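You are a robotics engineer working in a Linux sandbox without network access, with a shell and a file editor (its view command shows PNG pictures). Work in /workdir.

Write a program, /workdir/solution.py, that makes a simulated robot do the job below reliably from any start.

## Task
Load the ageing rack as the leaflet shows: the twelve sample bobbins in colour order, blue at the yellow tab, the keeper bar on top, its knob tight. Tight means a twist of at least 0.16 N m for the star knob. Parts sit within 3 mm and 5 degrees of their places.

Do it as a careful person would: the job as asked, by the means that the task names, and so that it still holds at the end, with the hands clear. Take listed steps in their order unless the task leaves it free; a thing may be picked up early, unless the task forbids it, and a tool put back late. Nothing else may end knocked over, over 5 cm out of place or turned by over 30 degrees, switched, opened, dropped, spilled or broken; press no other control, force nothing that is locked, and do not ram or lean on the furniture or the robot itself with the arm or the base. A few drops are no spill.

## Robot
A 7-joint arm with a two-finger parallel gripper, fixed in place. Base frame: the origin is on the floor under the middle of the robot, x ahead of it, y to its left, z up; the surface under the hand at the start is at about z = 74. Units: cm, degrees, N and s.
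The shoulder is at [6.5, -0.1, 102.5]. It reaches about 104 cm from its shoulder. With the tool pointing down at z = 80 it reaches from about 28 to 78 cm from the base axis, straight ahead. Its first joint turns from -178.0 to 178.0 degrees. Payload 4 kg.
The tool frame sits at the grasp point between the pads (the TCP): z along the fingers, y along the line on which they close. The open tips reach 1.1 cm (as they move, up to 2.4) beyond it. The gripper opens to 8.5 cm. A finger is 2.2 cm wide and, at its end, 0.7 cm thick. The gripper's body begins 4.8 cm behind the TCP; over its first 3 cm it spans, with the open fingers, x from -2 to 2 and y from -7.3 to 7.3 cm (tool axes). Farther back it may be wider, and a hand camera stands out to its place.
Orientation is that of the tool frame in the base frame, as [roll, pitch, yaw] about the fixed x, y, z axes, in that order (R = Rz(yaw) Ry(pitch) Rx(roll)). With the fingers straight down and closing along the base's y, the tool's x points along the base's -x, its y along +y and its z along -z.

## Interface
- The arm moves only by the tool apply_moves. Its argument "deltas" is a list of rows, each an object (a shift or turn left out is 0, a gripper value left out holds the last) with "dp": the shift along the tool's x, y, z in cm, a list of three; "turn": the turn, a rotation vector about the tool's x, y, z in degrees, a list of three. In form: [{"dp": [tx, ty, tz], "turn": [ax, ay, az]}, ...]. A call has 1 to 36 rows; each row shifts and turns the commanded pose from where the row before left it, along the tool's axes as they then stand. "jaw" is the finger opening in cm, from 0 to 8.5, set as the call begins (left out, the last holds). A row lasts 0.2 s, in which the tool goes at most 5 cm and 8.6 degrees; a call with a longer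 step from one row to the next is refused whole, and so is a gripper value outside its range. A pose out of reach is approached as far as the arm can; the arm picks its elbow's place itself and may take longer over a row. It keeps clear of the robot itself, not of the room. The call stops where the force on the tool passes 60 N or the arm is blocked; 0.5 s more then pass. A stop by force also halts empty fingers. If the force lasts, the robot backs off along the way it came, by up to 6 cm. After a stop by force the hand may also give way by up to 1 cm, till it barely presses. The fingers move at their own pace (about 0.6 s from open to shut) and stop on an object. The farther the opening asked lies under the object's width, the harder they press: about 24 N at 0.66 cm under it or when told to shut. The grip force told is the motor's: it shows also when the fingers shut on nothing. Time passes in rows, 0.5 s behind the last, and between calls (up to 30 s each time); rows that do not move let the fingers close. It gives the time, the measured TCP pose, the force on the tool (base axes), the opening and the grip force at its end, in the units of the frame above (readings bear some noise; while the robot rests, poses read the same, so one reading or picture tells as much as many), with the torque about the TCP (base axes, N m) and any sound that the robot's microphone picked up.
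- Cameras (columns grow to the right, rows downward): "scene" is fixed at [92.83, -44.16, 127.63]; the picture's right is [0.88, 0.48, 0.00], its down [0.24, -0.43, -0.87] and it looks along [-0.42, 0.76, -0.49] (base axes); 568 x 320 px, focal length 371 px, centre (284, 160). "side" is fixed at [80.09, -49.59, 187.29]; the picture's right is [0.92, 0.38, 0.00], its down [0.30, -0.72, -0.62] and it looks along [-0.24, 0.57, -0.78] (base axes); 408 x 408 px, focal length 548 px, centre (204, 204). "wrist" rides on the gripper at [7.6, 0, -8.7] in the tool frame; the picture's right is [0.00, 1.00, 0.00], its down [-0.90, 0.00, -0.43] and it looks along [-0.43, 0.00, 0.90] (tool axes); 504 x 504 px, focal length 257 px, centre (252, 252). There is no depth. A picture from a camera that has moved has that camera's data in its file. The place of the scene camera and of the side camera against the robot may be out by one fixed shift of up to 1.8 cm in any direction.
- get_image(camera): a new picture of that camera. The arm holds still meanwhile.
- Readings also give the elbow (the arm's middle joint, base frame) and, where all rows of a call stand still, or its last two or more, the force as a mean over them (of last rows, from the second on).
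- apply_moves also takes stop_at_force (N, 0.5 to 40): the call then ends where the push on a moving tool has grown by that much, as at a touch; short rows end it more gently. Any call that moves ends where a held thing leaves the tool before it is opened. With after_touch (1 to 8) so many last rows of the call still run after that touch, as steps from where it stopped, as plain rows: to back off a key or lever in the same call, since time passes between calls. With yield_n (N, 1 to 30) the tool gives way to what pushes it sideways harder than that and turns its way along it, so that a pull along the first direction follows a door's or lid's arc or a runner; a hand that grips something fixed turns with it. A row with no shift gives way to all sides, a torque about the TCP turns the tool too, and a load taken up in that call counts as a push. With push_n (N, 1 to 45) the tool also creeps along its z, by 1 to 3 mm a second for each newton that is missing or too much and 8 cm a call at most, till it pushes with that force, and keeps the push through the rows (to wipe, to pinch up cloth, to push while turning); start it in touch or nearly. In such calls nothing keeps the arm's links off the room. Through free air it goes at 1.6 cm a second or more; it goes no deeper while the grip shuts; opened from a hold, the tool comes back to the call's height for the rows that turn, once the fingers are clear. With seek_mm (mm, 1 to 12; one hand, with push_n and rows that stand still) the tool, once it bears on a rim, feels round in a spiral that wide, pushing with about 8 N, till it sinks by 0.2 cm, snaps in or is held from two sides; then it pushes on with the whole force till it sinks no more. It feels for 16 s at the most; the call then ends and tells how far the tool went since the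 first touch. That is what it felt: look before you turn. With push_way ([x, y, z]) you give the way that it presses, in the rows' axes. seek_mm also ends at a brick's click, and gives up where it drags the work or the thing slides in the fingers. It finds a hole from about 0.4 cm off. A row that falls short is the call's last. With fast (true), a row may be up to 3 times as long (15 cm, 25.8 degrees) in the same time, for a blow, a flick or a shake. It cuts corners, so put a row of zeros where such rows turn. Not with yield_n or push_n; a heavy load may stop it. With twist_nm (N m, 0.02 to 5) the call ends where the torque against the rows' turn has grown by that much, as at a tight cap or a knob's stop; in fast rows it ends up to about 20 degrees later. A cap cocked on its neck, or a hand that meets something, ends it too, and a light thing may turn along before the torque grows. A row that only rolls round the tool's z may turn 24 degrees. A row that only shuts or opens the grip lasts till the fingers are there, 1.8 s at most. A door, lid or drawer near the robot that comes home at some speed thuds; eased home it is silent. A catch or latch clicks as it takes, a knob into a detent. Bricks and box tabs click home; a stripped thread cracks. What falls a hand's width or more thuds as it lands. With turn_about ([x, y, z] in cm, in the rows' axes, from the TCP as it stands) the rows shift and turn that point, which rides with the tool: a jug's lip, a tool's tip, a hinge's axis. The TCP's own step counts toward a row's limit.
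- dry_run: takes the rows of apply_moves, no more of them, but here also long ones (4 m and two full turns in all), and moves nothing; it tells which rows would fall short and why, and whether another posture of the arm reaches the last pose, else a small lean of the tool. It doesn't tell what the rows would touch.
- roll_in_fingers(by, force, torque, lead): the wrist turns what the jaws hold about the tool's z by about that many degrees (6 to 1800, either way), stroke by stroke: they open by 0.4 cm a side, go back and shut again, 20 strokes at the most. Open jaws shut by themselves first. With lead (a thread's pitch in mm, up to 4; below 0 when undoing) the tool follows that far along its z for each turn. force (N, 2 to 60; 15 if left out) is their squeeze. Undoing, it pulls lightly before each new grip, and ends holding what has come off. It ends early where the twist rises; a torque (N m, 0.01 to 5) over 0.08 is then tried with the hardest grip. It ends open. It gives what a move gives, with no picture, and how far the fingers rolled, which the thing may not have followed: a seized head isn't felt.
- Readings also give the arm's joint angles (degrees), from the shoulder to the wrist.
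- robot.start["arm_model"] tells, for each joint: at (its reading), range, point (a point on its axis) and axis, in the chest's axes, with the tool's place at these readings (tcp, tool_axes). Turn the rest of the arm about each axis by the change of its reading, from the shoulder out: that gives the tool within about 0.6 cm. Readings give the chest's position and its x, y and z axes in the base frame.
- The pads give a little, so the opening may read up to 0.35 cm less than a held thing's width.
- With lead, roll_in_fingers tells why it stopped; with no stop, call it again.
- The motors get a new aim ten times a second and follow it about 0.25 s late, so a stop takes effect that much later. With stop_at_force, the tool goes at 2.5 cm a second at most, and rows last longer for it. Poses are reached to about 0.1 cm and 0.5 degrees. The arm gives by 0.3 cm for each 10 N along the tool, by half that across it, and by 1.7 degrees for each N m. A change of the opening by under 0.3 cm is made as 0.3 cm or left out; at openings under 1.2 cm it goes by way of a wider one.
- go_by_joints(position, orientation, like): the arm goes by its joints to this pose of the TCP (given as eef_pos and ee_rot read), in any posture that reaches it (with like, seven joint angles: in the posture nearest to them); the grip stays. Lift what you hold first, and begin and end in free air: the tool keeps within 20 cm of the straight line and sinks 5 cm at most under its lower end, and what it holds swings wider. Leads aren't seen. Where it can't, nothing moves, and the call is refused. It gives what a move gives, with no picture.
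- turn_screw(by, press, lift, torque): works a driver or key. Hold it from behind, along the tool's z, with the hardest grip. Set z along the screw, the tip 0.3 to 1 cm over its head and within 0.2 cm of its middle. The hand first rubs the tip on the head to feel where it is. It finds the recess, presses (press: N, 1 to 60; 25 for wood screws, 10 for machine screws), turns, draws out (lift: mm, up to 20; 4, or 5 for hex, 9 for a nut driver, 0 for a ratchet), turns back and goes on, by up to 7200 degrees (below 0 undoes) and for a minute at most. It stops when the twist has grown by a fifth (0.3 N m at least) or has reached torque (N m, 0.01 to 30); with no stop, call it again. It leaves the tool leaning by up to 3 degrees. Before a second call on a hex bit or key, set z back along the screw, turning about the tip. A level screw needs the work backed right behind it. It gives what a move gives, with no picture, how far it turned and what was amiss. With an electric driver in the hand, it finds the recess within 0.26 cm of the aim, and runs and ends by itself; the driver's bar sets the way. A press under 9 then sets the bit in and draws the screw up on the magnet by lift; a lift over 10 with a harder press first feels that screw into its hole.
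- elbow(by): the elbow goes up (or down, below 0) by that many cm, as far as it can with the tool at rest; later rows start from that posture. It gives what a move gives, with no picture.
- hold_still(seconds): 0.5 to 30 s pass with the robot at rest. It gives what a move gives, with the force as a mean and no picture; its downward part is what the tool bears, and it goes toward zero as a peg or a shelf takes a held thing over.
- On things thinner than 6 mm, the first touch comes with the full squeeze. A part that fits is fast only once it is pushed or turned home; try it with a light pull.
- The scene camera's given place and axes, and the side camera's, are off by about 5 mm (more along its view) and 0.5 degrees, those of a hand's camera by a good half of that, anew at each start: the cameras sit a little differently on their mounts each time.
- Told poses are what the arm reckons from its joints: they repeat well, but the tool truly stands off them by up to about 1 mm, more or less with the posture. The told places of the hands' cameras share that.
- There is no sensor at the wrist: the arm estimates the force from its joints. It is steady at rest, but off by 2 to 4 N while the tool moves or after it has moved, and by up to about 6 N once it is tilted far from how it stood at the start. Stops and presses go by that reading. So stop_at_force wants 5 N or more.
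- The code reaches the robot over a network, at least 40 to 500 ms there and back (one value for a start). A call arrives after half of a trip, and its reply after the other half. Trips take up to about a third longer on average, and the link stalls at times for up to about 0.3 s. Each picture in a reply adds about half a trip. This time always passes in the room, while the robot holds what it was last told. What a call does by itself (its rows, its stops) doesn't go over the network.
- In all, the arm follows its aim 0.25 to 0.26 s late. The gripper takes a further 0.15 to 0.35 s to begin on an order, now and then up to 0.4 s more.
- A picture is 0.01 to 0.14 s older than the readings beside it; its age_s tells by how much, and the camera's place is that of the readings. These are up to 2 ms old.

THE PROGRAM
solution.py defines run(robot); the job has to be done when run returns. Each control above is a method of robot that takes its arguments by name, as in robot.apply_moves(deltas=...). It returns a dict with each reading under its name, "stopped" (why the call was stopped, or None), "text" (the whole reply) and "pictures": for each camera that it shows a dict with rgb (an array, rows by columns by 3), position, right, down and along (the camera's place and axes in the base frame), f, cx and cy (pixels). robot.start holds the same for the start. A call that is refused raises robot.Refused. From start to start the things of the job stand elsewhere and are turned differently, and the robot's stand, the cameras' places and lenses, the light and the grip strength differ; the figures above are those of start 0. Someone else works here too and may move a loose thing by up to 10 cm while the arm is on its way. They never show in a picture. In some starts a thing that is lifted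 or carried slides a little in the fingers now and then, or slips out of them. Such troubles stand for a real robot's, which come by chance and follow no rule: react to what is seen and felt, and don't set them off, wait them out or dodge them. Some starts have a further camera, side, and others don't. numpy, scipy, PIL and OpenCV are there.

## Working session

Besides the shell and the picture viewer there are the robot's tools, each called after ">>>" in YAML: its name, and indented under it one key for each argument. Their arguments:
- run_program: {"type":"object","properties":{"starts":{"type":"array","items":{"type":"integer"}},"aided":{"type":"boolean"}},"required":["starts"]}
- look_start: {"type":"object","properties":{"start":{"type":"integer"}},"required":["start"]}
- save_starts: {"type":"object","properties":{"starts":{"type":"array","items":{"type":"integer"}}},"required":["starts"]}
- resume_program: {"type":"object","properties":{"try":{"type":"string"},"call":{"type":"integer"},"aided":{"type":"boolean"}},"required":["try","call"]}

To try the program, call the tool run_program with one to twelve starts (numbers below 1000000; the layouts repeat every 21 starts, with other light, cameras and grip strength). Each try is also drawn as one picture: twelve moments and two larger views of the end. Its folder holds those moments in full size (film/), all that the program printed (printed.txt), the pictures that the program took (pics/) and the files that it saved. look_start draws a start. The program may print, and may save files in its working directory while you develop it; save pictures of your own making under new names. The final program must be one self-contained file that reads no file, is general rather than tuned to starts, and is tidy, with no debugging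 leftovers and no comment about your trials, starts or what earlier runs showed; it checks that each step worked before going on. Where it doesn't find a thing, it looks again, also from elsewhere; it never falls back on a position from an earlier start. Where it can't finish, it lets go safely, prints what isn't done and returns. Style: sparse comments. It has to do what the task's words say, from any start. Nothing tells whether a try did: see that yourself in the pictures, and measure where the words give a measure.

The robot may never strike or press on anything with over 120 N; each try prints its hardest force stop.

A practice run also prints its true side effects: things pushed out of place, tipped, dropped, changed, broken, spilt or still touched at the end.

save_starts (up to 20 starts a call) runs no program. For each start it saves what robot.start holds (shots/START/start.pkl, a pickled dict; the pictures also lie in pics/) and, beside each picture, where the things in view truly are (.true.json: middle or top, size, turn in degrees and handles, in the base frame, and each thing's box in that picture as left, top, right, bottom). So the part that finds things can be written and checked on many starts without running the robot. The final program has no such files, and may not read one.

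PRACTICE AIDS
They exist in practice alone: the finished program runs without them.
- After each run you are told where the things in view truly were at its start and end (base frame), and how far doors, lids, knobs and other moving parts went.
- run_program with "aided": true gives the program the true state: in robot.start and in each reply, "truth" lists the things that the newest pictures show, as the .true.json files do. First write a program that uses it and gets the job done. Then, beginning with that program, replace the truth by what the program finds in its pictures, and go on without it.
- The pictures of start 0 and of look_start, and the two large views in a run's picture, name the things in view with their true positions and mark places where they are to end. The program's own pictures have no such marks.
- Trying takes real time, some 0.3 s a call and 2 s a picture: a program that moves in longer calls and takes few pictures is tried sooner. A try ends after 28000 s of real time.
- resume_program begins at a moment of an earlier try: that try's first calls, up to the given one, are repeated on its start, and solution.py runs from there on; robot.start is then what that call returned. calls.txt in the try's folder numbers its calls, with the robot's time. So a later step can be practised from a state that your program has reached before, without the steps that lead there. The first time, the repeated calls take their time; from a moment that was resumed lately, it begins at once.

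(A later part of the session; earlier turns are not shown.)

```bash
cd /workdir && wc -l src/*.py && cat src/a_core.py
```

```text
  283 src/a_core.py
  326 src/b_view.py
  220 src/c_parts.py
  763 src/d_job.py
  115 src/x_aided.py
  109 src/x_drop.py
   12 src/x_knob.py
   54 src/x_stress.py
   16 src/z_trace.py
 1898 total
"""Load the ageing rack: twelve bobbins in colour order, the keeper bar, the star knob."""
import contextlib
import itertools

import cv2
import numpy as np
from scipy import ndimage
from scipy.optimize import least_squares, linear_sum_assignment
from scipy.spatial.transform import Rotation

UP = np.array([0.0, 0.0, 1.0])
ORDER = ("blue", "orange", "green", "brown", "grey", "white",
         "red", "black", "yellow", "purple", "pink", "teal")

# Sizes in cm. The rack's frame: origin on the plate under the stud, x away from the tab.
TABLE_GUESS = 74.0
PLATE = (17.5, 7.8, 1.2)
SPINDLES = np.array([[5.6 * (k % 6 - 2.5), 3.6 if k < 6 else -3.6, 0.0] for k in range(12)])
SPINDLE_H, PIN_H, PIN_X = 3.3, 5.2, 11.2
BOBBIN_R, BOBBIN_H, WINDING_R, BORE_R, GROOVES = 2.2, 3.6, 1.95, 0.52, (0.92, 1.85)
BAR = (16.5, 2.2, 0.8)
BAR_REST, BAR_HOLE_R = 1.2, 0.46
KNOB_R, KNOB_LOBE, KNOB_H, HUB_R, THREAD_R = 1.83, 0.125, 2.0, 1.15, 0.33
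CARD_LEAN, CARDS = np.radians(28), ((21.0, 26.5), (10.0, 23.1))

CAMERA = np.array([7.6, 0.0, -8.7])
UPPER_ARM, FOREARM, WRIST = 42.1, 31.4, 31.0
LEAN = 25.0  # at this lean of the tool the hand camera looks straight down
SAG = 2.0  # room kept under a carried part in case it slides in the fingers
TORQUE = 0.28


class Failed(Exception):
    """The job can't go on."""


class Retry(Exception):
    """A step went wrong; the part has to be looked for anew."""


def flat(angle):
    return np.array([np.cos(np.radians(angle)), np.sin(np.radians(angle)), 0.0])


def unit(vectors):
    return vectors / np.maximum(np.linalg.norm(vectors, axis=-1, keepdims=True), 1e-9)


def turn(vector):
    return Rotation.from_rotvec(vector, degrees=True).as_matrix()


def yawed(angle):
    return turn(UP * angle)


def tipped(axis):
    """The shortest turn that takes the vertical to an axis."""
    return Rotation.align_vectors([axis], [UP])[0].as_matrix()


def wrap(angle, period=360.0):
    return (angle + period / 2) % period - period / 2


def bearing(vector):
    return float(np.degrees(np.arctan2(vector[1], vector[0])))


def between(a, b):
    return float(np.degrees(np.arctan2(np.linalg.norm(np.cross(a, b)), np.dot(a, b))))


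def swing(axes, other):
    return float(np.degrees(Rotation.from_matrix(axes.T @ other).magnitude()))


def apart(a, b):
    return float(np.hypot(a[0] - b[0], a[1] - b[1]))


def at_height(point, z):
    return np.array([point[0], point[1], z])


def attitude(head, lean, roll=0.0):
    """Tool axes with the camera on the side `head` and the fingers leaning that way."""
    return Rotation.from_euler("ZYX", [head, -lean, 180 + roll], degrees=True).as_matrix()


def way_up(axes):
    """The steepest way on which open fingers can come and go: square to the line on which they close."""
    return unit(UP - axes[:, 1] * axes[2, 1])


# ---------------------------------------------------------------- clearance

def tip_reach(opening):
    """How far the finger tips stand beyond the TCP."""
    return np.sqrt(5.75 ** 2 - (opening / 2 - 0.55) ** 2) - 3.3


def hand_shape(opening):
    """Spheres (x, y, z, radius) in the tool frame that cover the hand and the wrist."""
    tip, half = tip_reach(opening), opening / 2
    outline = ((0.35, 0.75), (1.0, 0.8), (1.8, 1.2), (2.6, 1.7), (3.5, 2.3), (4.3, 2.9), (5.0, 3.1), (5.6, 3.1))
    finger = [(x * (0.75 if back < 2 else 1.0), half + y, tip - back, 0.37)
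              for back, thick in outline for y in np.arange(thick - 0.35, 0.3, -0.8) for x in (-1, 0, 1)]
    finger += [(x, half + 0.75 + t * (0.55 - half), tip - 4.45 - t * (3.3 + tip), 0.6)
               for t in (0, 0.15, 0.3, 0.5) for x in (-1.35, 0, 1.35)]
    finger += [(0, 5.3, -6.5, 2.0), (0, 5.2, -8.5, 2.0), (0, 2.3, -6.6, 2.0), (6.0, 3.0, -15.5, 2.4)]
    body = [(8.1, 0, -9.9, 2.1), (5.2, 0, -11.5, 1.4), (-4.6, 0, -10.0, 2.3), (0, 0, -10.5, 4.0)]
    return np.vstack([finger, np.multiply(finger, [1, -1, 1, 1]), body, [(0, 0, -z, 4.9) for z in range(15, 32, 4)]])


def dots(points, radius=0.1):
    return np.c_[points, np.full(len(points), radius)]


def depth(spheres, axes):
    """How far a shape hangs below the TCP."""
    return float((spheres[:, 3] - spheres[:, :3] @ axes[2]).max())


def outside(*gaps):
    gaps = np.array(gaps)
    return np.linalg.norm(np.maximum(gaps, 0), axis=0) + np.minimum(gaps.max(0), 0)


def drum(centre, axes, radius, half):
    """A cylinder, as the function that gives the distances of points from it."""
    def distance(points):
        x, y, z = ((points - centre) @ axes).T
        return outside(np.hypot(x, y) - radius, abs(z) - half)
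    return distance


def box(centre, axes, halves):
    return lambda points: outside(*(abs((points - centre) @ axes) - halves).T)


def wedge(foot, yaw, half_x, height):
    """A card that leans back from the middle of its lower edge, with its stand."""
    axes = yawed(yaw)

    def distance(points):
        x, y, z = ((points - foot) @ axes).T
        front = z * np.sin(CARD_LEAN) - y * np.cos(CARD_LEAN)
        return outside(abs(x) - half_x, np.maximum(front, y - 0.75 * height), z - height)
    return distance


def distances(points, solids):
    return np.min([solid(points) for solid in solids], axis=0)


def clearance(poses, spheres, solids):
    if not solids:
        return np.inf
    points = np.concatenate([p + spheres[:, :3] @ axes.T for p, axes in poses])
    return float((distances(points, solids) - np.tile(spheres[:, 3], len(poses))).min())


# ---------------------------------------------------------------- the arm

class Arm:
    """Keeps the commanded pose (p, axes) and the last reading."""

    def __init__(self, robot):
        self.robot = robot
        self.reading = robot.start
        self.p, self.axes = self.measured()
        first_joint = robot.start["arm_model"]["point"][0]
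        self.shoulder = np.array(robot.start["chest position"]) + at_height(first_joint, 0.0)

    def measured(self):
        axes = Rotation.from_euler("xyz", self.reading["ee_rot"], degrees=True).as_matrix()
        return np.array(self.reading["eef_pos"], float), axes

    @property
    def width(self):
        return self.reading["gripper_width"]

    @property
    def tangled(self):
        """Whether the joints have drifted far from their usual posture."""
        q = self.reading["joint angles"]
        return q[5] < 0 or max(abs(q[0] - self.azimuth(self.p)), abs(q[2]), abs(q[4])) > 105

    def azimuth(self, p):
        return bearing(p - self.shoulder)

    def stance(self, p, axes):
        """A pose's heading, within half a turn of the arm's own, its lean and its roll."""
        azimuth = self.azimuth(p)
        return np.array([azimuth + wrap(bearing(axes[:, 0]) - azimuth), np.degrees(np.arcsin(axes[2, 0])),
                         np.degrees(np.arctan2(-axes[2, 1], -axes[2, 2]))])

    def strain(self, p, axes):
        """How awkward a pose is with the elbow up: 0 at ease, infinite out of reach."""
        arm = p - WRIST * axes[:, 2] - self.shoulder
        span, radius = np.linalg.norm(arm), np.hypot(arm[0], arm[1])
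        if not 27.5 < span < 72.3 or radius < 14:
            return np.inf
        along = (span ** 2 + UPPER_ARM ** 2 - FOREARM ** 2) / (2 * span)
        above = unit(np.cross(arm, np.cross(UP, arm)))
        forearm = arm * (1 - along / span) - above * np.sqrt(UPPER_ARM ** 2 - along ** 2)
        bend = between(forearm, axes[:, 2])
        twist = between(np.cross(axes[:, 2], forearm), axes[:, 1])
        excess = [(28 - bend) / 25, (12 - bend) / 3, (bend - 104) / 6, (twist - 135) / 25, (span - 69.5) / 4,
                  (31 - span) / 4, (20 - radius) / 8]
        return float(np.maximum(excess, 0).sum())

    def rows(self, poses, step):
        rows, p, axes = [], self.p, self.axes
        for goal, goal_axes in poses:
            spin = Rotation.from_matrix(axes.T @ goal_axes).as_rotvec(degrees=True)
            n = int(max(1, np.ceil(np.linalg.norm(goal - p) / step), np.ceil(np.linalg.norm(spin) / 8.4)))
            for k in range(n):
                shift = (axes @ turn(spin * k / n)).T @ (goal - p) / n
                rows.append({"dp": shift.tolist(), "turn": (spin / n).tolist()})
            p, axes = goal, goal_axes
        return rows

    def run(self, rows, **options):
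        """Runs rows; tells whether they all ran."""
        for first in range(0, len(rows), 36):
            part = rows[first:first + 36]
            self.reading = self.robot.apply_moves(deltas=part, **options)
            for row in part:
                self.p = self.p + self.axes @ row["dp"]
                self.axes = self.axes @ turn(row["turn"])
            trace(self, options)
            p, axes = self.measured()
            if self.reading["stopped"] or "push_n" in options:
                self.p, self.axes = p, axes
                return not self.reading["stopped"]
            if np.linalg.norm(p - self.p) > 1.0 or swing(axes, self.axes) > 4:
                self.p, self.axes = p, axes
                return False
        return True

    def follow(self, poses, step=4.0, **options):
        return self.run(self.rows(poses, step), **options)

    def shift(self, by, step=3.0, **options):
        return self.follow([(self.p + by, self.axes)], step, **options)

    def aim(self, p, axes, step=3.0, **options):
        """Moves by what the measured pose lacks of a goal."""
        now, now_axes = self.measured()
        return self.follow([(self.p + p - now, axes @ now_axes.T @ self.axes)], step, **options)

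    def rest(self, count=1, **options):
        return self.run([{"dp": [0.0] * 3, "turn": [0.0] * 3}] * count, **options)

    def grip(self, opening):
        self.rest(jaw=float(opening))

    def call(self, control, **arguments):
        """Uses a control that picks its own motion."""
        self.reading = getattr(self.robot, control)(**arguments)
        self.p, self.axes = self.measured()
        trace(self, {control: arguments})

    def by_joints(self, p, head, lean):
        azimuth = self.azimuth(p)
        self.call("go_by_joints", position=p.tolist(), like=[azimuth, 10, 0, 90, 0, 55, wrap(head - azimuth)],
                  orientation=Rotation.from_matrix(attitude(head, lean)).as_euler("xyz", degrees=True).tolist())

    def raise_elbow(self):
        across = unit(np.cross(UP, self.p - WRIST * self.axes[:, 2] - self.shoulder))
        if abs((np.array(self.reading["elbow"]) - self.shoulder) @ across) > 14:
            self.call("elbow", by=25)


def glide(stops, step):
    """Poses along straight lines through stops (p, stance), at most a step apart."""
    poses = []
    for (p0, stance0), (p1, stance1) in zip(stops, stops[1:]):
        n = int(np.ceil(max(np.linalg.norm(p1 - p0), np.linalg.norm(stance1 - stance0) / 2) / step - 0.1))
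        poses += [(p0 + (p1 - p0) * k / n, attitude(*(stance0 + (stance1 - stance0) * k / n))) for k in range(1, n + 1)]
    return poses or [(stops[-1][0], attitude(*stops[-1][1]))]
```

```bash
cd /workdir && sed -n 1,420p src/d_job.py
```

```text
# ---------------------------------------------------------------- the job

# The headings against the rack in which a part may be seated, as (cost, heading).
SEAT_HEADS = {BOBBIN: [(0.003 * abs(head) + 0.5 * (abs(head) > 90), head)
                       for head in (0, 10, -10, 20, -20, 30, -30, -40, 160, 170, 180, -170)],
              KEEPER: [(0, 0), (1, 180)],
              KNOB: [(0.003 * abs(head - 90), head) for head in range(30, 151, 15)]}
# Scores in the search for a lost part: below the first it isn't there, from the second on it is.
DOUBTFUL, SURE = 0.9, 1.12


class Part:
    """A part, where it was last seen and where it has to sit."""

    def __init__(self, name, shape, place):
        self.name, self.shape, self.place = name, shape, place
        self.seat = self.centre = None
        self.axes = np.eye(3)
        self.known = self.done = False
        self.tried, self.failures = [], 0

    def __str__(self):
        return self.name + " bobbin" if self.shape is BOBBIN else self.name

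    def see(self, centre, axes=np.eye(3)):
        self.centre, self.axes, self.known = centre, axes, True

    def tilt(self, axis):
        angle = between(axis, UP)
        return angle if self.shape is KNOB else min(angle, 180 - angle)

    @property
    def level(self):
        return self.tilt(self.axes[:, 2]) < 7

    @property
    def seated(self):
        play = 0.4 if self.shape is KNOB else 0.6
        return self.level and apart(self.centre, self.seat) < 0.5 and abs(self.centre[2] - self.seat[2]) < play

    @property
    def on_stud(self):
        return self.shape is KNOB and apart(self.centre, self.seat) < 0.7 and self.axes[2, 2] > 0.9

    def solid(self, centre, axes):
        if self.shape is KEEPER:
            return box(centre, axes, [BAR[0], BAR[1], BAR[2] / 2])
        return drum(centre, axes, self.shape.radius + (self.shape is KNOB) * KNOB_LOBE, self.shape.half)


class Hold:
    """A part's pose in the tool frame."""

    def __init__(self, part, p, axes, width):
        self.part, self.width = part, width
        self.update(p, axes)

    def update(self, p, axes):
        self.centre, self.axes = (self.part.centre - p) @ axes, axes.T @ self.part.axes
        points = self.centre + self.part.shape.points[::3] @ self.axes.T
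        self.spheres = np.vstack([hand_shape(self.width), dots(points)])
        self.carried = np.vstack([self.spheres, dots(points - SAG * UP @ axes)])

    def follow(self, p, axes):
        self.part.centre, self.part.axes = p + axes @ self.centre, axes @ self.axes


class Job:
    def __init__(self, robot):
        self.robot, self.arm = robot, Arm(robot)
        self.mount = np.zeros(6)
        self.origin, self.yaw = None, 0.0
        self.parts = [Part(name, BOBBIN, spindle + UP * BOBBIN.half) for name, spindle in zip(ORDER, SPINDLES)]
        self.bar = Part("keeper bar", KEEPER, UP * (BOBBIN_H + KEEPER.half))
        self.knob = Part("knob", KNOB, UP * (BOBBIN_H + BAR[2] + KNOB.half))
        self.parts += [self.bar, self.knob]
        self.fixtures, self.plate, self.pins, self.strays, self.homes = [], [], [], [], []
        self.hold, self.held_up = None, False

    # ------------------------------------------------------------ the room

    def at(self, x, y, z=0.0):
        return self.origin + yawed(self.yaw) @ [x, y, z]

    @property
    def table(self):
        return self.origin[2] - PLATE[2]

    def solids(self, but=None):
        return (self.fixtures + self.plate + self.pins
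                + [drum(middle, np.eye(3), BOBBIN_R, BOBBIN.half) for middle in self.strays]
                + [part.solid(part.centre, part.axes) for part in self.parts if part.known and part is not but])

    def place_rack(self, origin, yaw):
        self.origin, self.yaw, axes = origin, yaw, yawed(yaw)
        self.plate = [box(self.at(-1, 0, -PLATE[2]), axes, [PLATE[0] + 1, PLATE[1], PLATE[2]])]
        self.pins = ([drum(self.at(x, y), axes, 0.4, SPINDLE_H) for x, y, _ in SPINDLES]
                     + [drum(self.at(x, 0), axes, 0.35, PIN_H) for x in (-PIN_X, 0, PIN_X)])
        for part in self.parts:
            part.seat = self.at(*part.place)
            if part.done:
                part.see(part.seat, axes)

    def balance(self, view):
        local = patch(np.zeros(3), np.eye(3), 46, 13, 1.0).reshape(-1, 3)
        local = local[(abs(local[:, 0]) > PLATE[0] + 3) | (abs(abs(local[:, 1]) - PLATE[1] - 2.5) < 2)]
        view.tints = balanced(view, at_height(self.origin, self.table) + local @ yawed(self.yaw).T)

    def picture(self):
        view = View(self.robot.get_image(camera="wrist")["pictures"]["wrist"], self.arm.width, self.mount)
        if self.origin is not None:
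            self.balance(view)
        return view

    # ------------------------------------------------------------ moving

    def choose(self, options, solids, lifts=(0, 1, 2, 3.5, 6, 9)):
        """The best of options (cost, p, axes, spheres, ...) to come down to, with its whole cost, or None."""
        best, least = None, np.inf
        for option in sorted(options, key=lambda option: option[0]):
            cost, p, axes, spheres = option[:4]
            if cost >= least:
                break
            poses = [(p + way_up(axes) * lift, axes) for lift in lifts]
            cost += max(self.arm.strain(*poses[0]), self.arm.strain(*poses[-1]))
            if cost < least:
                gap = clearance(poses, spheres, solids)
                cost += 1.5 * max(1.0 - gap, 0) + 8 * max(0.2 - gap, 0)
                if cost < least:
                    best, least, chosen = (cost, *option[1:]), cost, (round(float(cost), 2), round(gap, 2))
        self.chosen = best and (chosen, self.arm.stance(*best[1:3]).round())
        return best

    def travel(self, goal, axes, opening=None):
        """Goes up, across at the lowest height that is clear, and down to a pose."""
        arm, part = self.arm, self.hold and self.hold.part
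        if self.held_up or arm.tangled:
            self.untangle()
        spheres = self.hold.carried if part else hand_shape(max(arm.width, opening or 0))
        margin = 2.2 if part and part.shape is KEEPER else 1.3
        first, last, solids = arm.stance(arm.p, arm.axes), arm.stance(goal, axes), self.solids(but=part)
        mild = [np.array([head, np.clip(lean, 0, 35), 0]) for head, lean, _ in (first, last)]
        hang = max(depth(spheres, attitude(*stance)) for stance in (first, last, *mild))
        reach = (apart(arm.p, arm.shoulder) + apart(goal, arm.shoulder)) / 2
        best, least = None, np.inf
        for height in (3.0, 5.0, 6.3, 7.9, 9.0, 11.0, 14.0, 19.0, 27.0, 34.0)[0 if part else 1:]:
            z = max(self.table + height + hang, min(arm.p[2], goal[2]))
            start, end = at_height(arm.p, max(z, arm.p[2])), at_height(goal, max(z, goal[2]))
            middle = (start + end) / 2
            for detour in (None, 0, -8, 8, -16):
                cost = 0.05 * (z - self.table - hang) + (0 if detour is None else 0.2 + 0.01 * abs(detour))
                if cost >= least:
                    continue
                stops = [(start, first), (start, mild[0]), (end, mild[1]), (end, last)]
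                if detour is not None:
                    place = at_height(arm.shoulder + flat(arm.azimuth(middle)) * (reach + detour), middle[2])
                    stops.insert(2, (place, np.mean(mild, 0)))
                poses = glide(stops, 1.5)
                cost += np.mean([min(arm.strain(*pose), 30) for pose in poses[::2]])
                if cost < least:
                    gap = clearance(poses, spheres, solids)
                    cost += 4 * max(margin - gap, 0)
                    if cost < least:
                        best, least, chosen = stops, cost, (round(float(cost), 2), round(gap, 2), height, detour)
        note("travel", chosen)
        if best[0][0][2] > arm.p[2] + 0.1:
            self.moved(arm.shift(best[0][0] - arm.p, step=2.0))
        poses = glide(best, 3.0 if part else 3.9) + [(best[-1][0], axes), (goal, axes)]
        self.moved(arm.follow(poses, **({} if opening is None else {"jaw": float(opening)})))

    def untangle(self):
        """Takes the arm up into free air and back to its usual posture."""
        arm, self.held_up = self.arm, False
        note("UNTANGLE", np.round(arm.reading["joint angles"]))
        azimuth = arm.azimuth(arm.p)
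        home = at_height(arm.shoulder + flat(azimuth) * 40, self.table + 38)
        arm.shift(UP * max(self.table + 24 - arm.p[2], 0), step=2.0)
        arm.follow([(home, arm.axes)], step=3.0)
        with contextlib.suppress(self.robot.Refused):
            arm.by_joints(home, azimuth, LEAN)
        self.moved()

    def moved(self, completed=True):
        """Checks the move just made, and that what was held still is."""
        if self.hold:
            self.hold.follow(*self.arm.measured())
            if self.arm.width < self.hold.width - 0.7:
                self.hold = None
                raise Retry("it slipped out of the fingers")
        if not completed:
            self.held_up = True
            raise Retry("the arm was held up")

    def view_from(self, eye, head, lean):
        """A picture with the camera at or near a point."""
        outward, spheres = flat(self.arm.azimuth(eye)), hand_shape(8.5)
        options = []
        for shift in (0, 3, -4, 6, -8, -13, -19):
            for more_head in (0, -30, 30, -60, 60):
                for more_lean in (0, -8, 10, -16, 20):
                    axes = attitude(head + more_head, lean + more_lean)
                    cost = 0.07 * abs(shift) + 0.012 * abs(more_head) + 0.02 * abs(more_lean)
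                    options.append((cost, eye + outward * shift - axes @ CAMERA, axes, spheres + [0, 0, 0, 1.5]))
        best = self.choose(options, self.solids(), (0,))
        if best is None:
            return []
        with contextlib.suppress(Retry):
            self.travel(best[1], best[2], 8.5)
        self.arm.raise_elbow()
        return [self.picture()]

    def views_round(self, point):
        x, y, _ = (point - self.origin) @ yawed(self.yaw)
        return [view for dx, dy in ((-8, -10), (8, -10), (7, 2), (-7, 2))
                for view in self.view_from(self.at(x + dx, min(y + dy, 12), 27), self.yaw + 90, LEAN)]

    # ------------------------------------------------------------ finding

    def find_rack(self):
        arm = self.arm
        arm.follow([(at_height(arm.p, max(arm.p[2], TABLE_GUESS + 36)), arm.axes)], jaw=8.5)
        for radius, azimuth in ((42, 35), (44, 10), (44, 60), (50, 35), (44, -20), (44, 90)):
            arm.by_joints(at_height(arm.shoulder + flat(azimuth) * radius, TABLE_GUESS + 38), azimuth, 30)
            views = [self.picture()]
            found = spot_rack(views, arm.shoulder + flat(azimuth) * (radius + 7))
            if found is None:
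                continue
            self.place_rack(*found)
            for x in np.arange(-42, 43, 14):
                views += self.view_from(self.at(x, -8, 39), self.yaw + 90, 30)
            if self.calibrate(views) >= 8:
                return views
        raise Failed("the rack was not found")

    def calibrate(self, views):
        origin, yaw, self.mount, count = fit_rack(views, self.origin, self.yaw, self.mount, True)
        self.place_rack(origin, yaw)
        for view in views:
            view.mount(self.mount)
            self.balance(view)
        note("rack", self.origin.round(2), round(self.yaw, 2), self.mount.round(2), count)
        return count

    def survey(self):
        wide = self.find_rack()
        self.fixtures = [wedge(*card) for card in find_cards(wide, self.origin, self.yaw)]
        close = []
        for x, y, z, head, lean in ((9, 0, 23, 160, LEAN), (0, 5, 24, 90, 0), (2, -1, 30, 0, LEAN),
                                    (-12, -1, 20, 0, LEAN), (-2, -1, 20, 0, LEAN), (8, -1, 20, 0, LEAN)):
            close += self.view_from(self.at(x, y, z), self.yaw + head, lean)
        if self.calibrate(wide + close) < 20:
            raise Failed("the rack could not be measured")
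        for part in self.parts:
            part.centre = part.seat
        self.note_bobbins(wide, self.origin, 54)
        self.homes = [part.centre for part in self.parts if part.known]
        rest = at_height(self.origin, self.table + BAR_REST + KEEPER.half)
        for score, centre, axes in find_level(wide, KEEPER, rest, 40, np.arange(0, 180, 1.5), 0.25)[:1]:
            if score > 0.55:
                self.bar.see(centre, axes)
                self.fixtures += [box(at_height(centre + axes[:, 0] * x, self.table), axes, halves) for x, halves in
                                  ((-7.5, [0.8, 3.3, BAR_REST]), (0, [7.5, 0.9, 0.5]), (7.5, [0.8, 3.3, BAR_REST]))]
        self.note_knob(wide, self.origin, 50)
        note("found", [(p.name, p.known and ((p.centre - self.origin) @ yawed(self.yaw)).round(1).tolist()) for p in self.parts])

    def inspect_rack(self):
        """Finds out where the rack stands now; gives the views taken."""
        for height in (25, 37, 25):
            views = [view for x, y in ((-15, -9), (-5, -4), (5, -9), (15, -4))
                     for view in self.view_from(self.at(x, y, height), self.yaw + 90, LEAN)]
            fits = [fit_rack(views, *start, self.mount, False)
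                    for start in ((self.origin, self.yaw), spot_rack(views, self.origin)) if start]
            origin, yaw, _, count = max(fits, key=lambda fit: fit[3])
            shift = apart(origin, self.origin) + 0.25 * abs(wrap(yaw - self.yaw))
            note("INSPECT", (origin - self.origin).round(2), round(wrap(yaw - self.yaw), 2), count)
            if count >= 7 and shift > 0.22:
                self.place_rack(at_height(origin, self.origin[2]), yaw)
            if count >= 7 and shift < 2 and height < 30:
                break
        return views

    def rack_shows(self, view):
        """Whether a number, the plate's edge or a seated bobbin shows in a view right where it should."""
        axes = yawed(self.yaw)
        for k, pixel in read_numbers(view, self.origin, axes):
            number = self.at(*NUMBERS[k])
            if np.linalg.norm(view.project(number) - pixel) < 0.15 * view.scale(number):
                return True
        for shape, centre in [(RACK, self.origin)] + [(BOBBIN, p.seat) for p in self.parts[:len(ORDER)] if p.done]:
            if view.sees(centre + shape.top[0] @ axes.T).sum() > (12 if shape is RACK else 40):
                found, _, support = fit_part([view], shape, centre, axes, LEVEL * 0.3)
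                if support > 0.5 and apart(found, centre) < 0.4:
                    return True
        return False

    def inspect_bobbins(self):
        """Checks that all the bobbins sit on their spindles."""
        views = self.inspect_rack()
        for part in self.parts[:len(ORDER)]:
            centre, _, support = fit_part(views, BOBBIN, part.seat, np.eye(3), LEVEL)
            note("  seated", part.name, (centre - part.seat).round(2), round(support, 2))
            part.done = part.known = support > 0.4 and apart(centre, part.seat) < 0.5
        return all(part.done for part in self.parts[:len(ORDER)])

    def note_bobbins(self, views, centre, half):
        """Takes in the loose bobbins that stand on the table in the views; gives those seen. A bobbin on a new
        place is told by its colour, for which one view isn't enough."""
        loose = [part for part in self.parts if part.shape is BOBBIN and not part.done]
        others = self.fixtures + self.plate + [part.solid(part.centre, part.axes) for part in self.parts if part.known and part not in loose]
        found = [middle for middle in find_standing(views, at_height(centre, self.table + BOBBIN.half), half)
                 if distances(middle[None], others)[0] > 1.0]
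        costs = np.zeros((len(found), len(loose)))
        for i, middle in enumerate(found):
            colour = top_colour(views, middle + UP * BOBBIN.half)
            for k, part in enumerate(loose):
                gap = apart(middle, part.centre) if part.known else 5.0
                costs[i, k] = -9 if gap < 1.2 else min(mismatch(colour, TINTS[part.name]), 8) + 6 * (gap > 14)
        seen = {i: loose[k] for i, k in zip(*linear_sum_assignment(costs)) if costs[i, k] < (4.5 if views[1:] else 0)}
        for i, part in seen.items():
            note("  bobbin", part.name, costs[i].min().round(1), np.sort(costs[i])[1:2].round(1), round(apart(found[i], part.centre), 2))
            part.see(found[i])
        self.strays = [middle for i, middle in enumerate(found) if i not in seen]
        if self.strays: note("STRAYS", np.round(self.strays, 1).tolist())
        return list(seen.values())

    def note_knob(self, views, centre, half):
        others = self.solids(but=self.knob)
        for score, middle, axes in find_level(views, KNOB, at_height(centre, self.table + KNOB.half), half,
                                              np.arange(0, 72, 9)):
            top = middle + UP * KNOB.half
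            note("  knob", round(score, 2), middle.round(1), top_colour(views, top, (0.7, 1.2)).round(2))
            if (score > 0.4 and distances(middle[None], others)[0] > 1.0 and not has_hole(views, top)
                    and mismatch(top_colour(views, top, (0.7, 1.2)), TINTS["knob"]) < 4):
                self.knob.see(middle, axes)
                return True
        return False

    def search(self, part):
        """Looks for a part that may lie anyhow: where it was last, then all over the table."""
        best = (DOUBTFUL, None, None)
        for place in [part.centre] + [self.at(x, y) for x, y in ((0, 0), (-28, -4), (28, -4), (-36, 14), (36, 14),
                                                                (0, 14), (-52, -4))]:
            for _ in range(3):
                found = self.find_in(self.views_round(place), part, at_height(place, self.table))
                if found[0] < DOUBTFUL or apart(found[1], place) < 9:
                    break
                place = found[1]
            best = max(best, found, key=lambda item: item[0])
            if best[0] >= SURE:
                break
        if best[1] is None:
            raise Failed(f"the {part} was not found")
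        part.see(*best[1:])

    def find_in(self, views, part, place):
        """The best pose (score, middle, axes) of a lost part in the views."""
        if len(views) > 1 and part in self.note_bobbins(views, place, 26):
            part.known = False
            return 2 * SURE, part.centre, part.axes
        solids = [solid for solid in self.solids() if solid not in self.pins]
        solids.append(box(place - UP * 5, np.eye(3), [999, 999, 5]))
        tips = np.array([self.at(x, y, SPINDLE_H) for x, y, _ in SPINDLES]
                        + [self.at(x, 0, PIN_H) for x in (-PIN_X, 0, PIN_X)])

        def borne(score, centre, axes):
            """Takes off a pose's score for sinking into things or floating."""
            gap = distances(centre + part.shape.points @ axes.T, solids).min()
            air = min(gap, part.solid(centre, axes)(tips).min())
            return score - np.clip(-gap - 0.45, 0, 0.5) - 0.4 * np.clip(air - 0.6, 0, 1), centre, axes

        bar = self.bar.centre + KEEPER.points @ self.bar.axes.T if self.bar.known else []
        poses = (find_fallen_bar(views, place, 24) if part.shape is KEEPER else
                 find_fallen(views, part.shape, part.name, place, 25, solids, bar)) if len(views) > 1 else []
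        score, centre, axes = max([borne(*pose) for pose in poses] + [(0.0, place, None)], key=lambda item: item[0])
        note("search", part.name, round(score, 2), centre.round(1), score and axes[:, 2].round(2))
        if score < DOUBTFUL:
            return score, centre, axes
        if part.tilt(axes[:, 2]) < 12:
            centre, axes, _ = fit_part(views, part.shape, centre, axes, LOOSE * 0.3)
        if part.tilt(axes[:, 2]) < 4:
            axes = yawed(bearing(axes[:, 0]))
        note("  ->", ((centre - self.origin) @ yawed(self.yaw)).round(2), round(part.tilt(axes[:, 2]), 1))
        return score, centre, axes

    def confirm(self, part):
        """Looks whether a part that stood in the open still does; tells whether all is as it was."""
        before, strays = part.centre, len(self.strays)
        if part.shape is KEEPER and part.level:
            freedom = motions(np.eye(3)[:2], [UP * 2])
            centre, axes, support = fit_part([self.picture()], KEEPER, before, part.axes, freedom, 0.5)
            found = support > 0.5
            if found:
                part.see(centre, axes)
        elif not part.level or abs(before[2] - self.table - part.shape.half) > 0.4 or part.failures > 3:
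            found = True
        elif part.shape is BOBBIN:
            found = part in self.note_bobbins([self.picture()], before, 15)
        else:
            found = self.note_knob([self.picture()], before, 14)
        if not found:
            raise Retry("it is no longer there")
        return apart(part.centre, before) < 0.5 and len(self.strays) <= strays

    # ------------------------------------------------------------ taking and leaving

    def righting(self, part, axis):
        """The lean at which a part with this axis in the tool frame is set down best, and its tilt then."""
        leans = np.arange(-30, 60.1, 2.5)
        up = np.c_[np.sin(np.radians(leans)), np.zeros(len(leans)), -np.cos(np.radians(leans))]
        cos = up @ axis if part.shape is KNOB else abs(up @ axis)
        tilts = np.degrees(np.arccos(np.clip(cos, -1, 1)))
        best = (tilts + 0.01 * abs(leans - LEAN)).argmin()
        return leans[best], tilts[best]

    def bar_grasps(self, bar):
        """Ways to take the bar by its edges, as (cost, p, axes, opening, fit to go straight to the rack)."""
        frame = bar.axes @ (np.eye(3) if bar.axes[2, 2] > 0 else turn([180, 0, 0]))
        rolled = np.degrees(np.arctan2(frame[2, 1], frame[2, 2]))
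```

```bash
cd /workdir && sed -n 420,770p src/d_job.py; cat src/z_trace.py; cat mk.sh mks.sh
```

```text
        rolled = np.degrees(np.arctan2(frame[2, 1], frame[2, 2]))
        for slant in (0,) if bar.level else rolled * np.arange(0, 1.1, 0.25):
            deeper = 1.3 * np.sin(np.radians(abs(slant)))
            for head, along, opening in itertools.product((0, 180), (0, 0.7, -0.7, 1.4, -1.4), (6.6, 5.4)):
                basis = frame @ turn([-slant, 0, 0]) @ yawed(head)
                cost = 0.003 * abs(wrap(bearing(basis[:, 0]) - self.yaw)) + along ** 2 + 0.05 * abs(slant)
                yield (cost + 0.3 * (opening < 6), bar.centre + basis @ [along - 0.3, 0, 1.77 - deeper],
                       basis @ attitude(0, LEAN), opening, abs(slant) < 10)

    def round_grasps(self, part):
        """The same for a bobbin or the knob, taken across its round or by its ends."""
        axis = part.axes[:, 2]
        closings = [(y, 2 * part.shape.radius) for y in ring(1, 36)[0] @ part.axes.T]
        if not part.level:
            closings += [(axis, 2 * part.shape.half), (-axis, 2 * part.shape.half)]
        for y, width in closings:
            if abs(y[2]) > 0.65:
                continue
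            z = unit(y * y[2] - UP)
            for lean in (LEAN, 15, 35, 45, 0, -15, -30):
                axes = np.c_[np.cross(y, z), y, z] @ turn([0, lean, 0])
                azimuth = self.arm.azimuth(part.centre)
                cost = 0.002 * abs(wrap(bearing(axes[:, 0]) - azimuth + 30)) + 1.5 * y[2] ** 2
                best_lean, reach = (0, 1.7) if part.shape is KNOB else (LEAN, 1.1)
                direct = part.level and (lean == 0 if part.shape is KNOB else lean > 0)
                if part.level:
                    cost += 0.03 * abs(lean - best_lean) + 2 * (not direct and part.shape is KNOB)
                else:
                    tilt = self.righting(part, axis @ axes)[1]
                    cost += 0.012 * tilt + 1.3 * (tilt > 27) + 5 * (tilt > 110) + 0.004 * abs(lean)
                by_ends = abs(y @ axis) > 0.9
                for higher in (0, 0.8, 1.7) if by_ends and part.shape is BOBBIN else (0, 0.5):
                    p = part.centre + (UP if part.level else -axes[:, 2]) * (reach + higher)
                    for extra in (2.2, 1.0):
                        yield cost + higher * (0.4 if by_ends else 1) + 0.3 * (extra < 2), p, axes, width + extra, direct

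    def plan_seat(self, part, centre, lean):
        """The best pose for seating a part that is held at a lean with its middle at `centre`, or None."""
        width = 2 * part.shape.radius
        spheres, options = np.vstack([hand_shape(width), hand_shape(width + 0.9)]), []
        for cost, head in SEAT_HEADS[part.shape]:
            axes = attitude(self.yaw + head, lean)
            options.append((cost, part.seat - axes @ centre, axes, spheres))
        return self.choose(options, self.solids(but=part), (0, 0.8, 1.6, 3, 5))

    def plan_grasp(self, part):
        options, shapes, onward, closed = [], {}, {}, hand_shape(2 * part.shape.radius)
        tried = [axes for centre, axes in part.tried if apart(centre, part.centre) < 1]
        for cost, p, axes, opening, direct in (self.bar_grasps if part.shape is KEEPER else self.round_grasps)(part):
            if opening not in shapes:
                shapes[opening] = np.vstack([hand_shape(opening), closed[closed[:, 2] > 0]])
            p = at_height(p, max(p[2], self.table + 0.12 + depth(shapes[opening], axes)))
            cost += 1.5 * sum(np.trace(axes.T @ other) > 2.85 for other in tried)
            if direct and part.shape is BOBBIN:
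                key = round(self.arm.stance(p, axes)[1]), round(p[2] - part.centre[2], 1)
                if key not in onward:
                    onward[key] = (self.plan_seat(part, (part.centre - p) @ axes, key[0]) or [np.inf])[0]
                direct = onward[key] < 3.2
                cost += 0.6 * min(onward[key], 4.0)
            elif part.shape is BOBBIN:
                cost += 2.4
            options.append((cost, p, axes, shapes[opening], opening, direct))
        best = self.choose(options, self.solids(but=part))
        note("grasp", part.name, self.chosen, best and (round(best[1][2] - part.centre[2], 2), best[4:]), {k: round(float(v), 1) for k, v in onward.items()})
        if best is None:
            raise Failed(f"the {part} is out of reach")
        return best[1], best[2], best[4], best[5]

    def pick(self, part):
        """Takes a part; tells whether it is held so that it can go straight to the rack."""
        arm = self.arm
        for _ in range(5):
            p, axes, opening, direct = self.plan_grasp(part)
            offset, way = p - part.centre, way_up(axes)
            part.tried.append((part.centre, axes))
            self.travel(p + way * 8.5, axes, opening)
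            arm.raise_elbow()
            if self.confirm(part):
                self.moved(arm.aim(part.centre + offset + way * 4, axes))
                if self.confirm(part):
                    break
            part.tried.pop()
        else:
            raise Retry("it keeps moving")
        p = part.centre + offset
        arm.aim(p, axes, step=1.0, stop_at_force=8)
        if arm.measured()[0][2] > p[2] + 0.6:
            arm.shift(way * 4, step=2.0)
            if part is self.bar and part.centre[2] < self.table + 1.4:
                self.drag_bar()
            raise Retry("a finger met something")
        arm.grip(0)
        widths = (2 * part.shape.radius, 2 * part.shape.half) if not part.level else (2 * part.shape.radius,)
        if not any(-0.75 < arm.width - width < 0.35 for width in widths):
            arm.grip(opening)
            arm.shift(way * 6, step=2.0)
            raise Retry("the fingers missed it")
        p, axes = arm.measured()
        part.centre = part.centre - axes[:, 1] * ((part.centre - p) @ axes[:, 1])
        self.hold, part.tried = Hold(part, p, axes, arm.width), []
        return direct

    def drag_bar(self):
        """Draws the bar under the hand along its length past the plate's end, with the shut fingers on its top."""
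        arm, centre, along = self.arm, self.bar.centre, flat(bearing(self.bar.axes[:, 0]))
        way = max((along * (end - along @ (centre - self.origin)) for end in (-22, 22)),
                  key=lambda way: apart(centre + way, self.knob.centre))
        arm.grip(0)
        arm.aim(centre + UP * 2 - arm.axes[:, 2] * tip_reach(0), arm.axes, step=1.0, stop_at_force=6)
        arm.shift(-UP * 2, step=0.4, stop_at_force=6)
        arm.shift(way, step=0.7, push_n=8, push_way=(-UP @ arm.axes).tolist())
        arm.shift(UP * 6, step=2.0)
        arm.p, arm.axes = arm.measured()

    def release(self):
        part = self.hold.part
        self.moved()
        self.arm.grip(self.hold.width + 0.9)
        self.hold = None
        self.moved(self.arm.shift(UP * 8, step=2.0))
        return part

    def set_down(self):
        """Puts what is held on a free spot of the table, as nearly upright as the arm can turn it."""
        arm, hold = self.arm, self.hold
        part = hold.part
        note("SET DOWN", part.name)
        lean, tilt = self.righting(part, hold.axes[:, 2])
        if 27 < tilt < 75 and part.shape is not KEEPER:
            lean = min((-30, 0, 30, 60), key=lambda l: abs((attitude(0, l) @ hold.axes)[2, 2]))
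        spheres = np.vstack([hold.spheres, hand_shape(hold.width + 0.9)])
        room = hold.centre + ring(5.0, 10)[0] @ attitude(0, lean)
        spheres = np.vstack([spheres, dots(room, 1.0)])
        spots = self.homes + [(home + self.origin) / 2 + flat(bearing(home - self.origin)) * 11 for home in self.homes]
        options = []
        for spot in spots:
            edge = max(-12 - ((spot - self.origin) @ yawed(self.yaw))[1], 0)
            for head in arm.azimuth(spot) + np.arange(-90, 91, 15):
                axes = attitude(head, lean)
                p = at_height(spot - axes @ hold.centre, self.table + depth(spheres[:-10], axes))
                cost = 0.02 * apart(spot, arm.p) + 0.2 * edge + 0.1 * max(apart(spot, arm.shoulder) - 64, 0)
                options.append((cost + 0.002 * swing(axes, arm.axes), p, axes, spheres))
        best = self.choose(options, self.solids(but=part))
        if best is None:
            raise Failed(f"there is no room to set the {part} down")
        self.travel(best[1] + UP * 5, best[2])
        arm.shift(-UP * 5.3, step=0.5, stop_at_force=7)
        self.release()
        part.known = False

    def look_in_hand(self):
        """Measures how the held part sits in the fingers; tells whether that succeeded."""
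        part, view = self.hold.part, self.picture()
        self.moved()
        if not part.failures and not self.rack_shows(view):
            raise Retry("the rack seems to have moved")
        p, axes = self.arm.measured()
        across = axes[:, 1]
        along = np.cross(UP, across)
        shifts = [along * (0.5 if part.shape is KEEPER else 0.2), across * 0.15, UP * 0.5]
        spins = [] if part.shape is BOBBIN else [UP * 3]

        def merit(fit):
            centre, posed, support = fit
            plain = grooves(view, centre, posed) if part.shape is BOBBIN else 0.0
            return support + 0.7 * plain - np.abs((centre - part.centre) @ np.c_[along, UP]) @ [0.3, 0.05]

        starts = [(part.centre + along * a - UP * down, part.axes @ yawed(yaw))
                  for down in np.arange(0, part.shape.half + 0.8, 0.4) for a in (0, -0.35, 0.35)
                  for yaw in ((0, 24, 48) if part.shape is KNOB else (0,))]
        best = max((fit_part([view], part.shape, *start, motions(shifts, spins)) for start in starts), key=merit)
        free = max((fit_part([view], part.shape, best[0], turn(across * pitch) @ best[1],
                             motions(shifts, spins + [across * 8])) for pitch in (0, -6, 6, -14, 14)), key=merit)
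        note("in hand", part.name, ((best[0] - part.centre) @ np.c_[along, across, UP]).round(2), round(best[2], 2),
             "free", ((free[0] - part.centre) @ np.c_[along, across, UP]).round(2), round(part.tilt(free[1][:, 2]), 1), round(free[2], 2), round(merit(best), 2), round(merit(free), 2))
        if part.shape is KEEPER or (merit(free) > merit(best) + 0.15 and part.tilt(free[1][:, 2]) > 4):
            best = free
        if best[2] < 0.4:
            return False
        part.see(*best[:2])
        self.hold.update(p, axes)
        return True

    # ------------------------------------------------------------ fitting

    def carry_to_rack(self, part, height):
        """Brings the held part over its seat."""
        best = self.plan_seat(part, self.hold.centre, self.arm.stance(self.arm.p, self.arm.axes)[1])
        note("seat", self.chosen)
        if best is None:
            raise Failed(f"the place of the {part} is out of reach")
        self.travel(best[1] + UP * height, best[2])

    def over_seat(self, part, height, nudge=np.zeros(3)):
        """Sets the held part upright right over its seat."""
        axes = self.arm.measured()[1]
        righted = tipped(part.axes[:, 2] * np.sign(part.axes[2, 2])).T
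        if part.shape is KEEPER:
            righted = yawed(wrap(self.yaw - bearing((righted @ part.axes)[:, 0]), 180)) @ righted
        axes = righted @ axes
        self.moved(self.arm.aim(part.seat + nudge + UP * height - axes @ self.hold.centre, axes, step=1.0))

    def lower(self, part, to):
        """Lowers the held part till it bears; gives how far it then is above the height `to`."""
        self.arm.shift(UP * (to - 0.25 - part.centre[2]), step=0.4, stop_at_force=7)
        self.moved()
        return part.centre[2] - to

    def slide_on(self, part, height):
        """Slides the held bobbin or bar down its spindle or pins; tells whether it went all the way."""
        for nudge in np.array([[0, 0, 0], [0, 0, 0], [0, -0.12, 0], [0.12, 0, 0], [0, 0.12, 0], [-0.12, 0, 0]]):
            for _ in range(3):
                if not self.look_in_hand() or part.tilt(part.axes[:, 2]) > 20:
                    return False
                askew = part.tilt(part.axes[:, 2]) > 1.5 or part.centre[2] < part.seat[2] + height - 0.5
                self.over_seat(part, height, yawed(self.yaw) @ nudge)
                if not askew or part.shape is BOBBIN:
                    break
            left = self.lower(part, part.seat[2])
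            note("slide on", part.name, round(left, 2))
            if left < 0.3 * height:
                return True
            self.moved(self.arm.shift(UP * (height - left), step=1.0))
        return False

    def check_seated(self, part):
        view = self.picture()
        axes = yawed(self.yaw) if part.shape is KEEPER else np.eye(3)
        centre, axes, support = fit_part([view], part.shape, part.seat, axes, motions(np.eye(3) * 0.5))
        part.see(centre, axes)
        note("seated?", part.name, (centre - part.seat).round(2), round(support, 2))
        if support < 0.5 or not part.seated:
            raise Retry("it doesn't sit on its place")

    def load_bobbin(self, part):
        self.carry_to_rack(part, SPINDLE_H + SAG + 0.9)
        if not self.slide_on(part, SPINDLE_H + 0.7):
            raise Retry("it would not go on its spindle")
        self.release()
        self.check_seated(part)

    def load_bar(self, part):
        height = PIN_H - BOBBIN_H + 0.7
        if part.failures:
            self.moved(self.arm.shift(UP * 6, step=2.0))
            self.look_in_hand()
        self.carry_to_rack(part, height + 1.6)
        if not self.slide_on(part, height):
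            raise Retry("it would not go on the pins")
        self.release()
        self.check_seated(part)

    def load_knob(self, part):
        arm = self.arm
        touch = self.origin[2] + PIN_H + KNOB.half
        height = touch - part.seat[2]
        self.carry_to_rack(part, height + SAG)
        if self.look_in_hand() and not part.level:
            raise Retry("it sits askew in the fingers")
        self.over_seat(part, height + 0.7)
        left = self.lower(part, touch - 0.6)
        note("knob on stud", round(left, 2))
        arm.rest(3, push_n=6)
        self.moved()
        self.hold = None
        self.tighten(part)

    def tighten(self, part):
        arm, rolled, tight = self.arm, 0.0, False
        while not tight and rolled < 3400 and arm.width > KNOB_R:
            arm.call("roll_in_fingers", by=720, lead=1.25, torque=TORQUE, force=20)
            turned = abs(arm.reading["fingers rolled"])
            tight = "twist" in (arm.reading["stopped"] or "") and turned < 30
            rolled += max(turned, 200)
        self.moved(arm.shift(UP * 8, step=2.0))
        views = self.views_round(part.seat)
        fits = [fit_part(views, KNOB, part.seat + UP * dz, yawed(yaw), LOOSE) for yaw in (0, 24, 48) for dz in (0, 0.8)]
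        centre, axes, support = max(fits, key=lambda fit: fit[2])
        part.see(centre, axes)
        note("knob", rolled, tight, (centre - part.seat).round(2), round(support, 2), round(part.tilt(axes[:, 2]), 1))
        if not tight or support < 0.5 or not part.seated:
            raise Retry("it is not tight on the bar")

    def unscrew(self):
        """Takes the gripped knob off its stud."""
        arm, hold, self.hold = self.arm, self.hold, None
        for _ in range(5):
            arm.call("roll_in_fingers", by=-900, lead=-1.25, force=40)
            if arm.reading["grip_force"] > 5 and arm.width > KNOB_R:
                self.hold = hold
                return self.moved()
        raise Retry("it would not come off its stud")

    def fit(self, part):
        """One attempt at a part."""
        if self.hold:
            self.set_down()
        if part is self.bar and not part.failures and not self.inspect_bobbins():
            raise Retry("a bobbin is missing")
        if not part.known:
            self.inspect_rack()
            self.search(part)
        if part is self.knob or not part.seated:
            direct = self.pick(part)
            if part.on_stud:
                self.unscrew()
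            elif not direct:
                raise Retry("it has to be set down first")
            {BOBBIN: self.load_bobbin, KEEPER: self.load_bar, KNOB: self.load_knob}[part.shape](part)
        part.done = True

    def withdraw(self):
        if self.hold:
            try:
                self.set_down()
            except (Failed, Retry):
                if self.hold:
                    self.arm.shift(UP * (self.table + 1 - self.arm.p[2]), step=1.0, stop_at_force=7)
                    self.arm.grip(self.hold.width + 0.9)
        if self.origin is not None:
            self.arm.shift(UP * max(self.table + 24 - self.arm.p[2], 0), step=2.0)

    def work(self):
        try:
            self.survey()
            while part := next((part for part in self.parts if not part.done), None):
                try:
                    self.fit(part)
                except Retry as trouble:
                    print(f"{part}: {trouble}")
                    note("RETRY", part.name, trouble)
                    part.known, part.failures = False, part.failures + 1
                    if part.failures > 12:
                        raise Failed(f"the {part} could not be fitted")
        except (Failed, Retry, self.robot.Refused) as trouble:
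            left = [str(part) for part in self.parts if not part.done]
            print(f"Stopped: {trouble}. Not fitted: {', '.join(left)}.")
        else:
            print("The rack is loaded and its knob is tight.")
        self.withdraw()


def run(robot):
    Job(robot).work()


TRACE = open("trace.txt", "w")


def note(*words):
    print(*words, file=TRACE, flush=True)


def trace(arm, options):
    l = arm.reading
    p, R = arm.measured()
    skip = ('clock','eef_pos','ee_rot','contact_force','moment','gripper_width','grip_force','joint angles','elbow','chest position','chest axes',"joints allow a turn about the tool's z of", 'mean force')
    extra = [x[:200] for x in l['text'].split('\n') if x.split(':')[0] not in skip]
    note('  .', l['clock'], arm.p.round(2), 'hl', np.round(arm.stance(arm.p, arm.axes)), 'err', (p - arm.p).round(2), Rotation.from_matrix(R @ arm.axes.T).as_rotvec(degrees=True).round(1),
          'q', np.round(l['joint angles']).astype(int), 'F', l['contact_force'], 'w', l['gripper_width'], l['grip_force'], options, *extra)
cd /workdir; cat src/[a-d]_*.py src/z_trace.py "$@" > solution.py; python -c "import ast;ast.parse(open('solution.py').read())"; wc -l solution.py
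sed "s/STRESS_OPTS/$1/" src/x_stress.py > v/xs.py && sh mk.sh v/xs.py && python -m py_compile solution.py
```

```bash
cd /workdir && ls runs | tail -20; sed -n 590,720p runs/026*start7/printed.txt | cut -c1-220
```

```text
018_start2
019_start2
020_start3
020_start4
020_start5
021_start4
022_start4
023_start3
024_start5
025_start49
025_start51
025_start52
025_start53
025_start54
025_start56
025_start57
025_start59
026_start10
026_start7
026_start9
```

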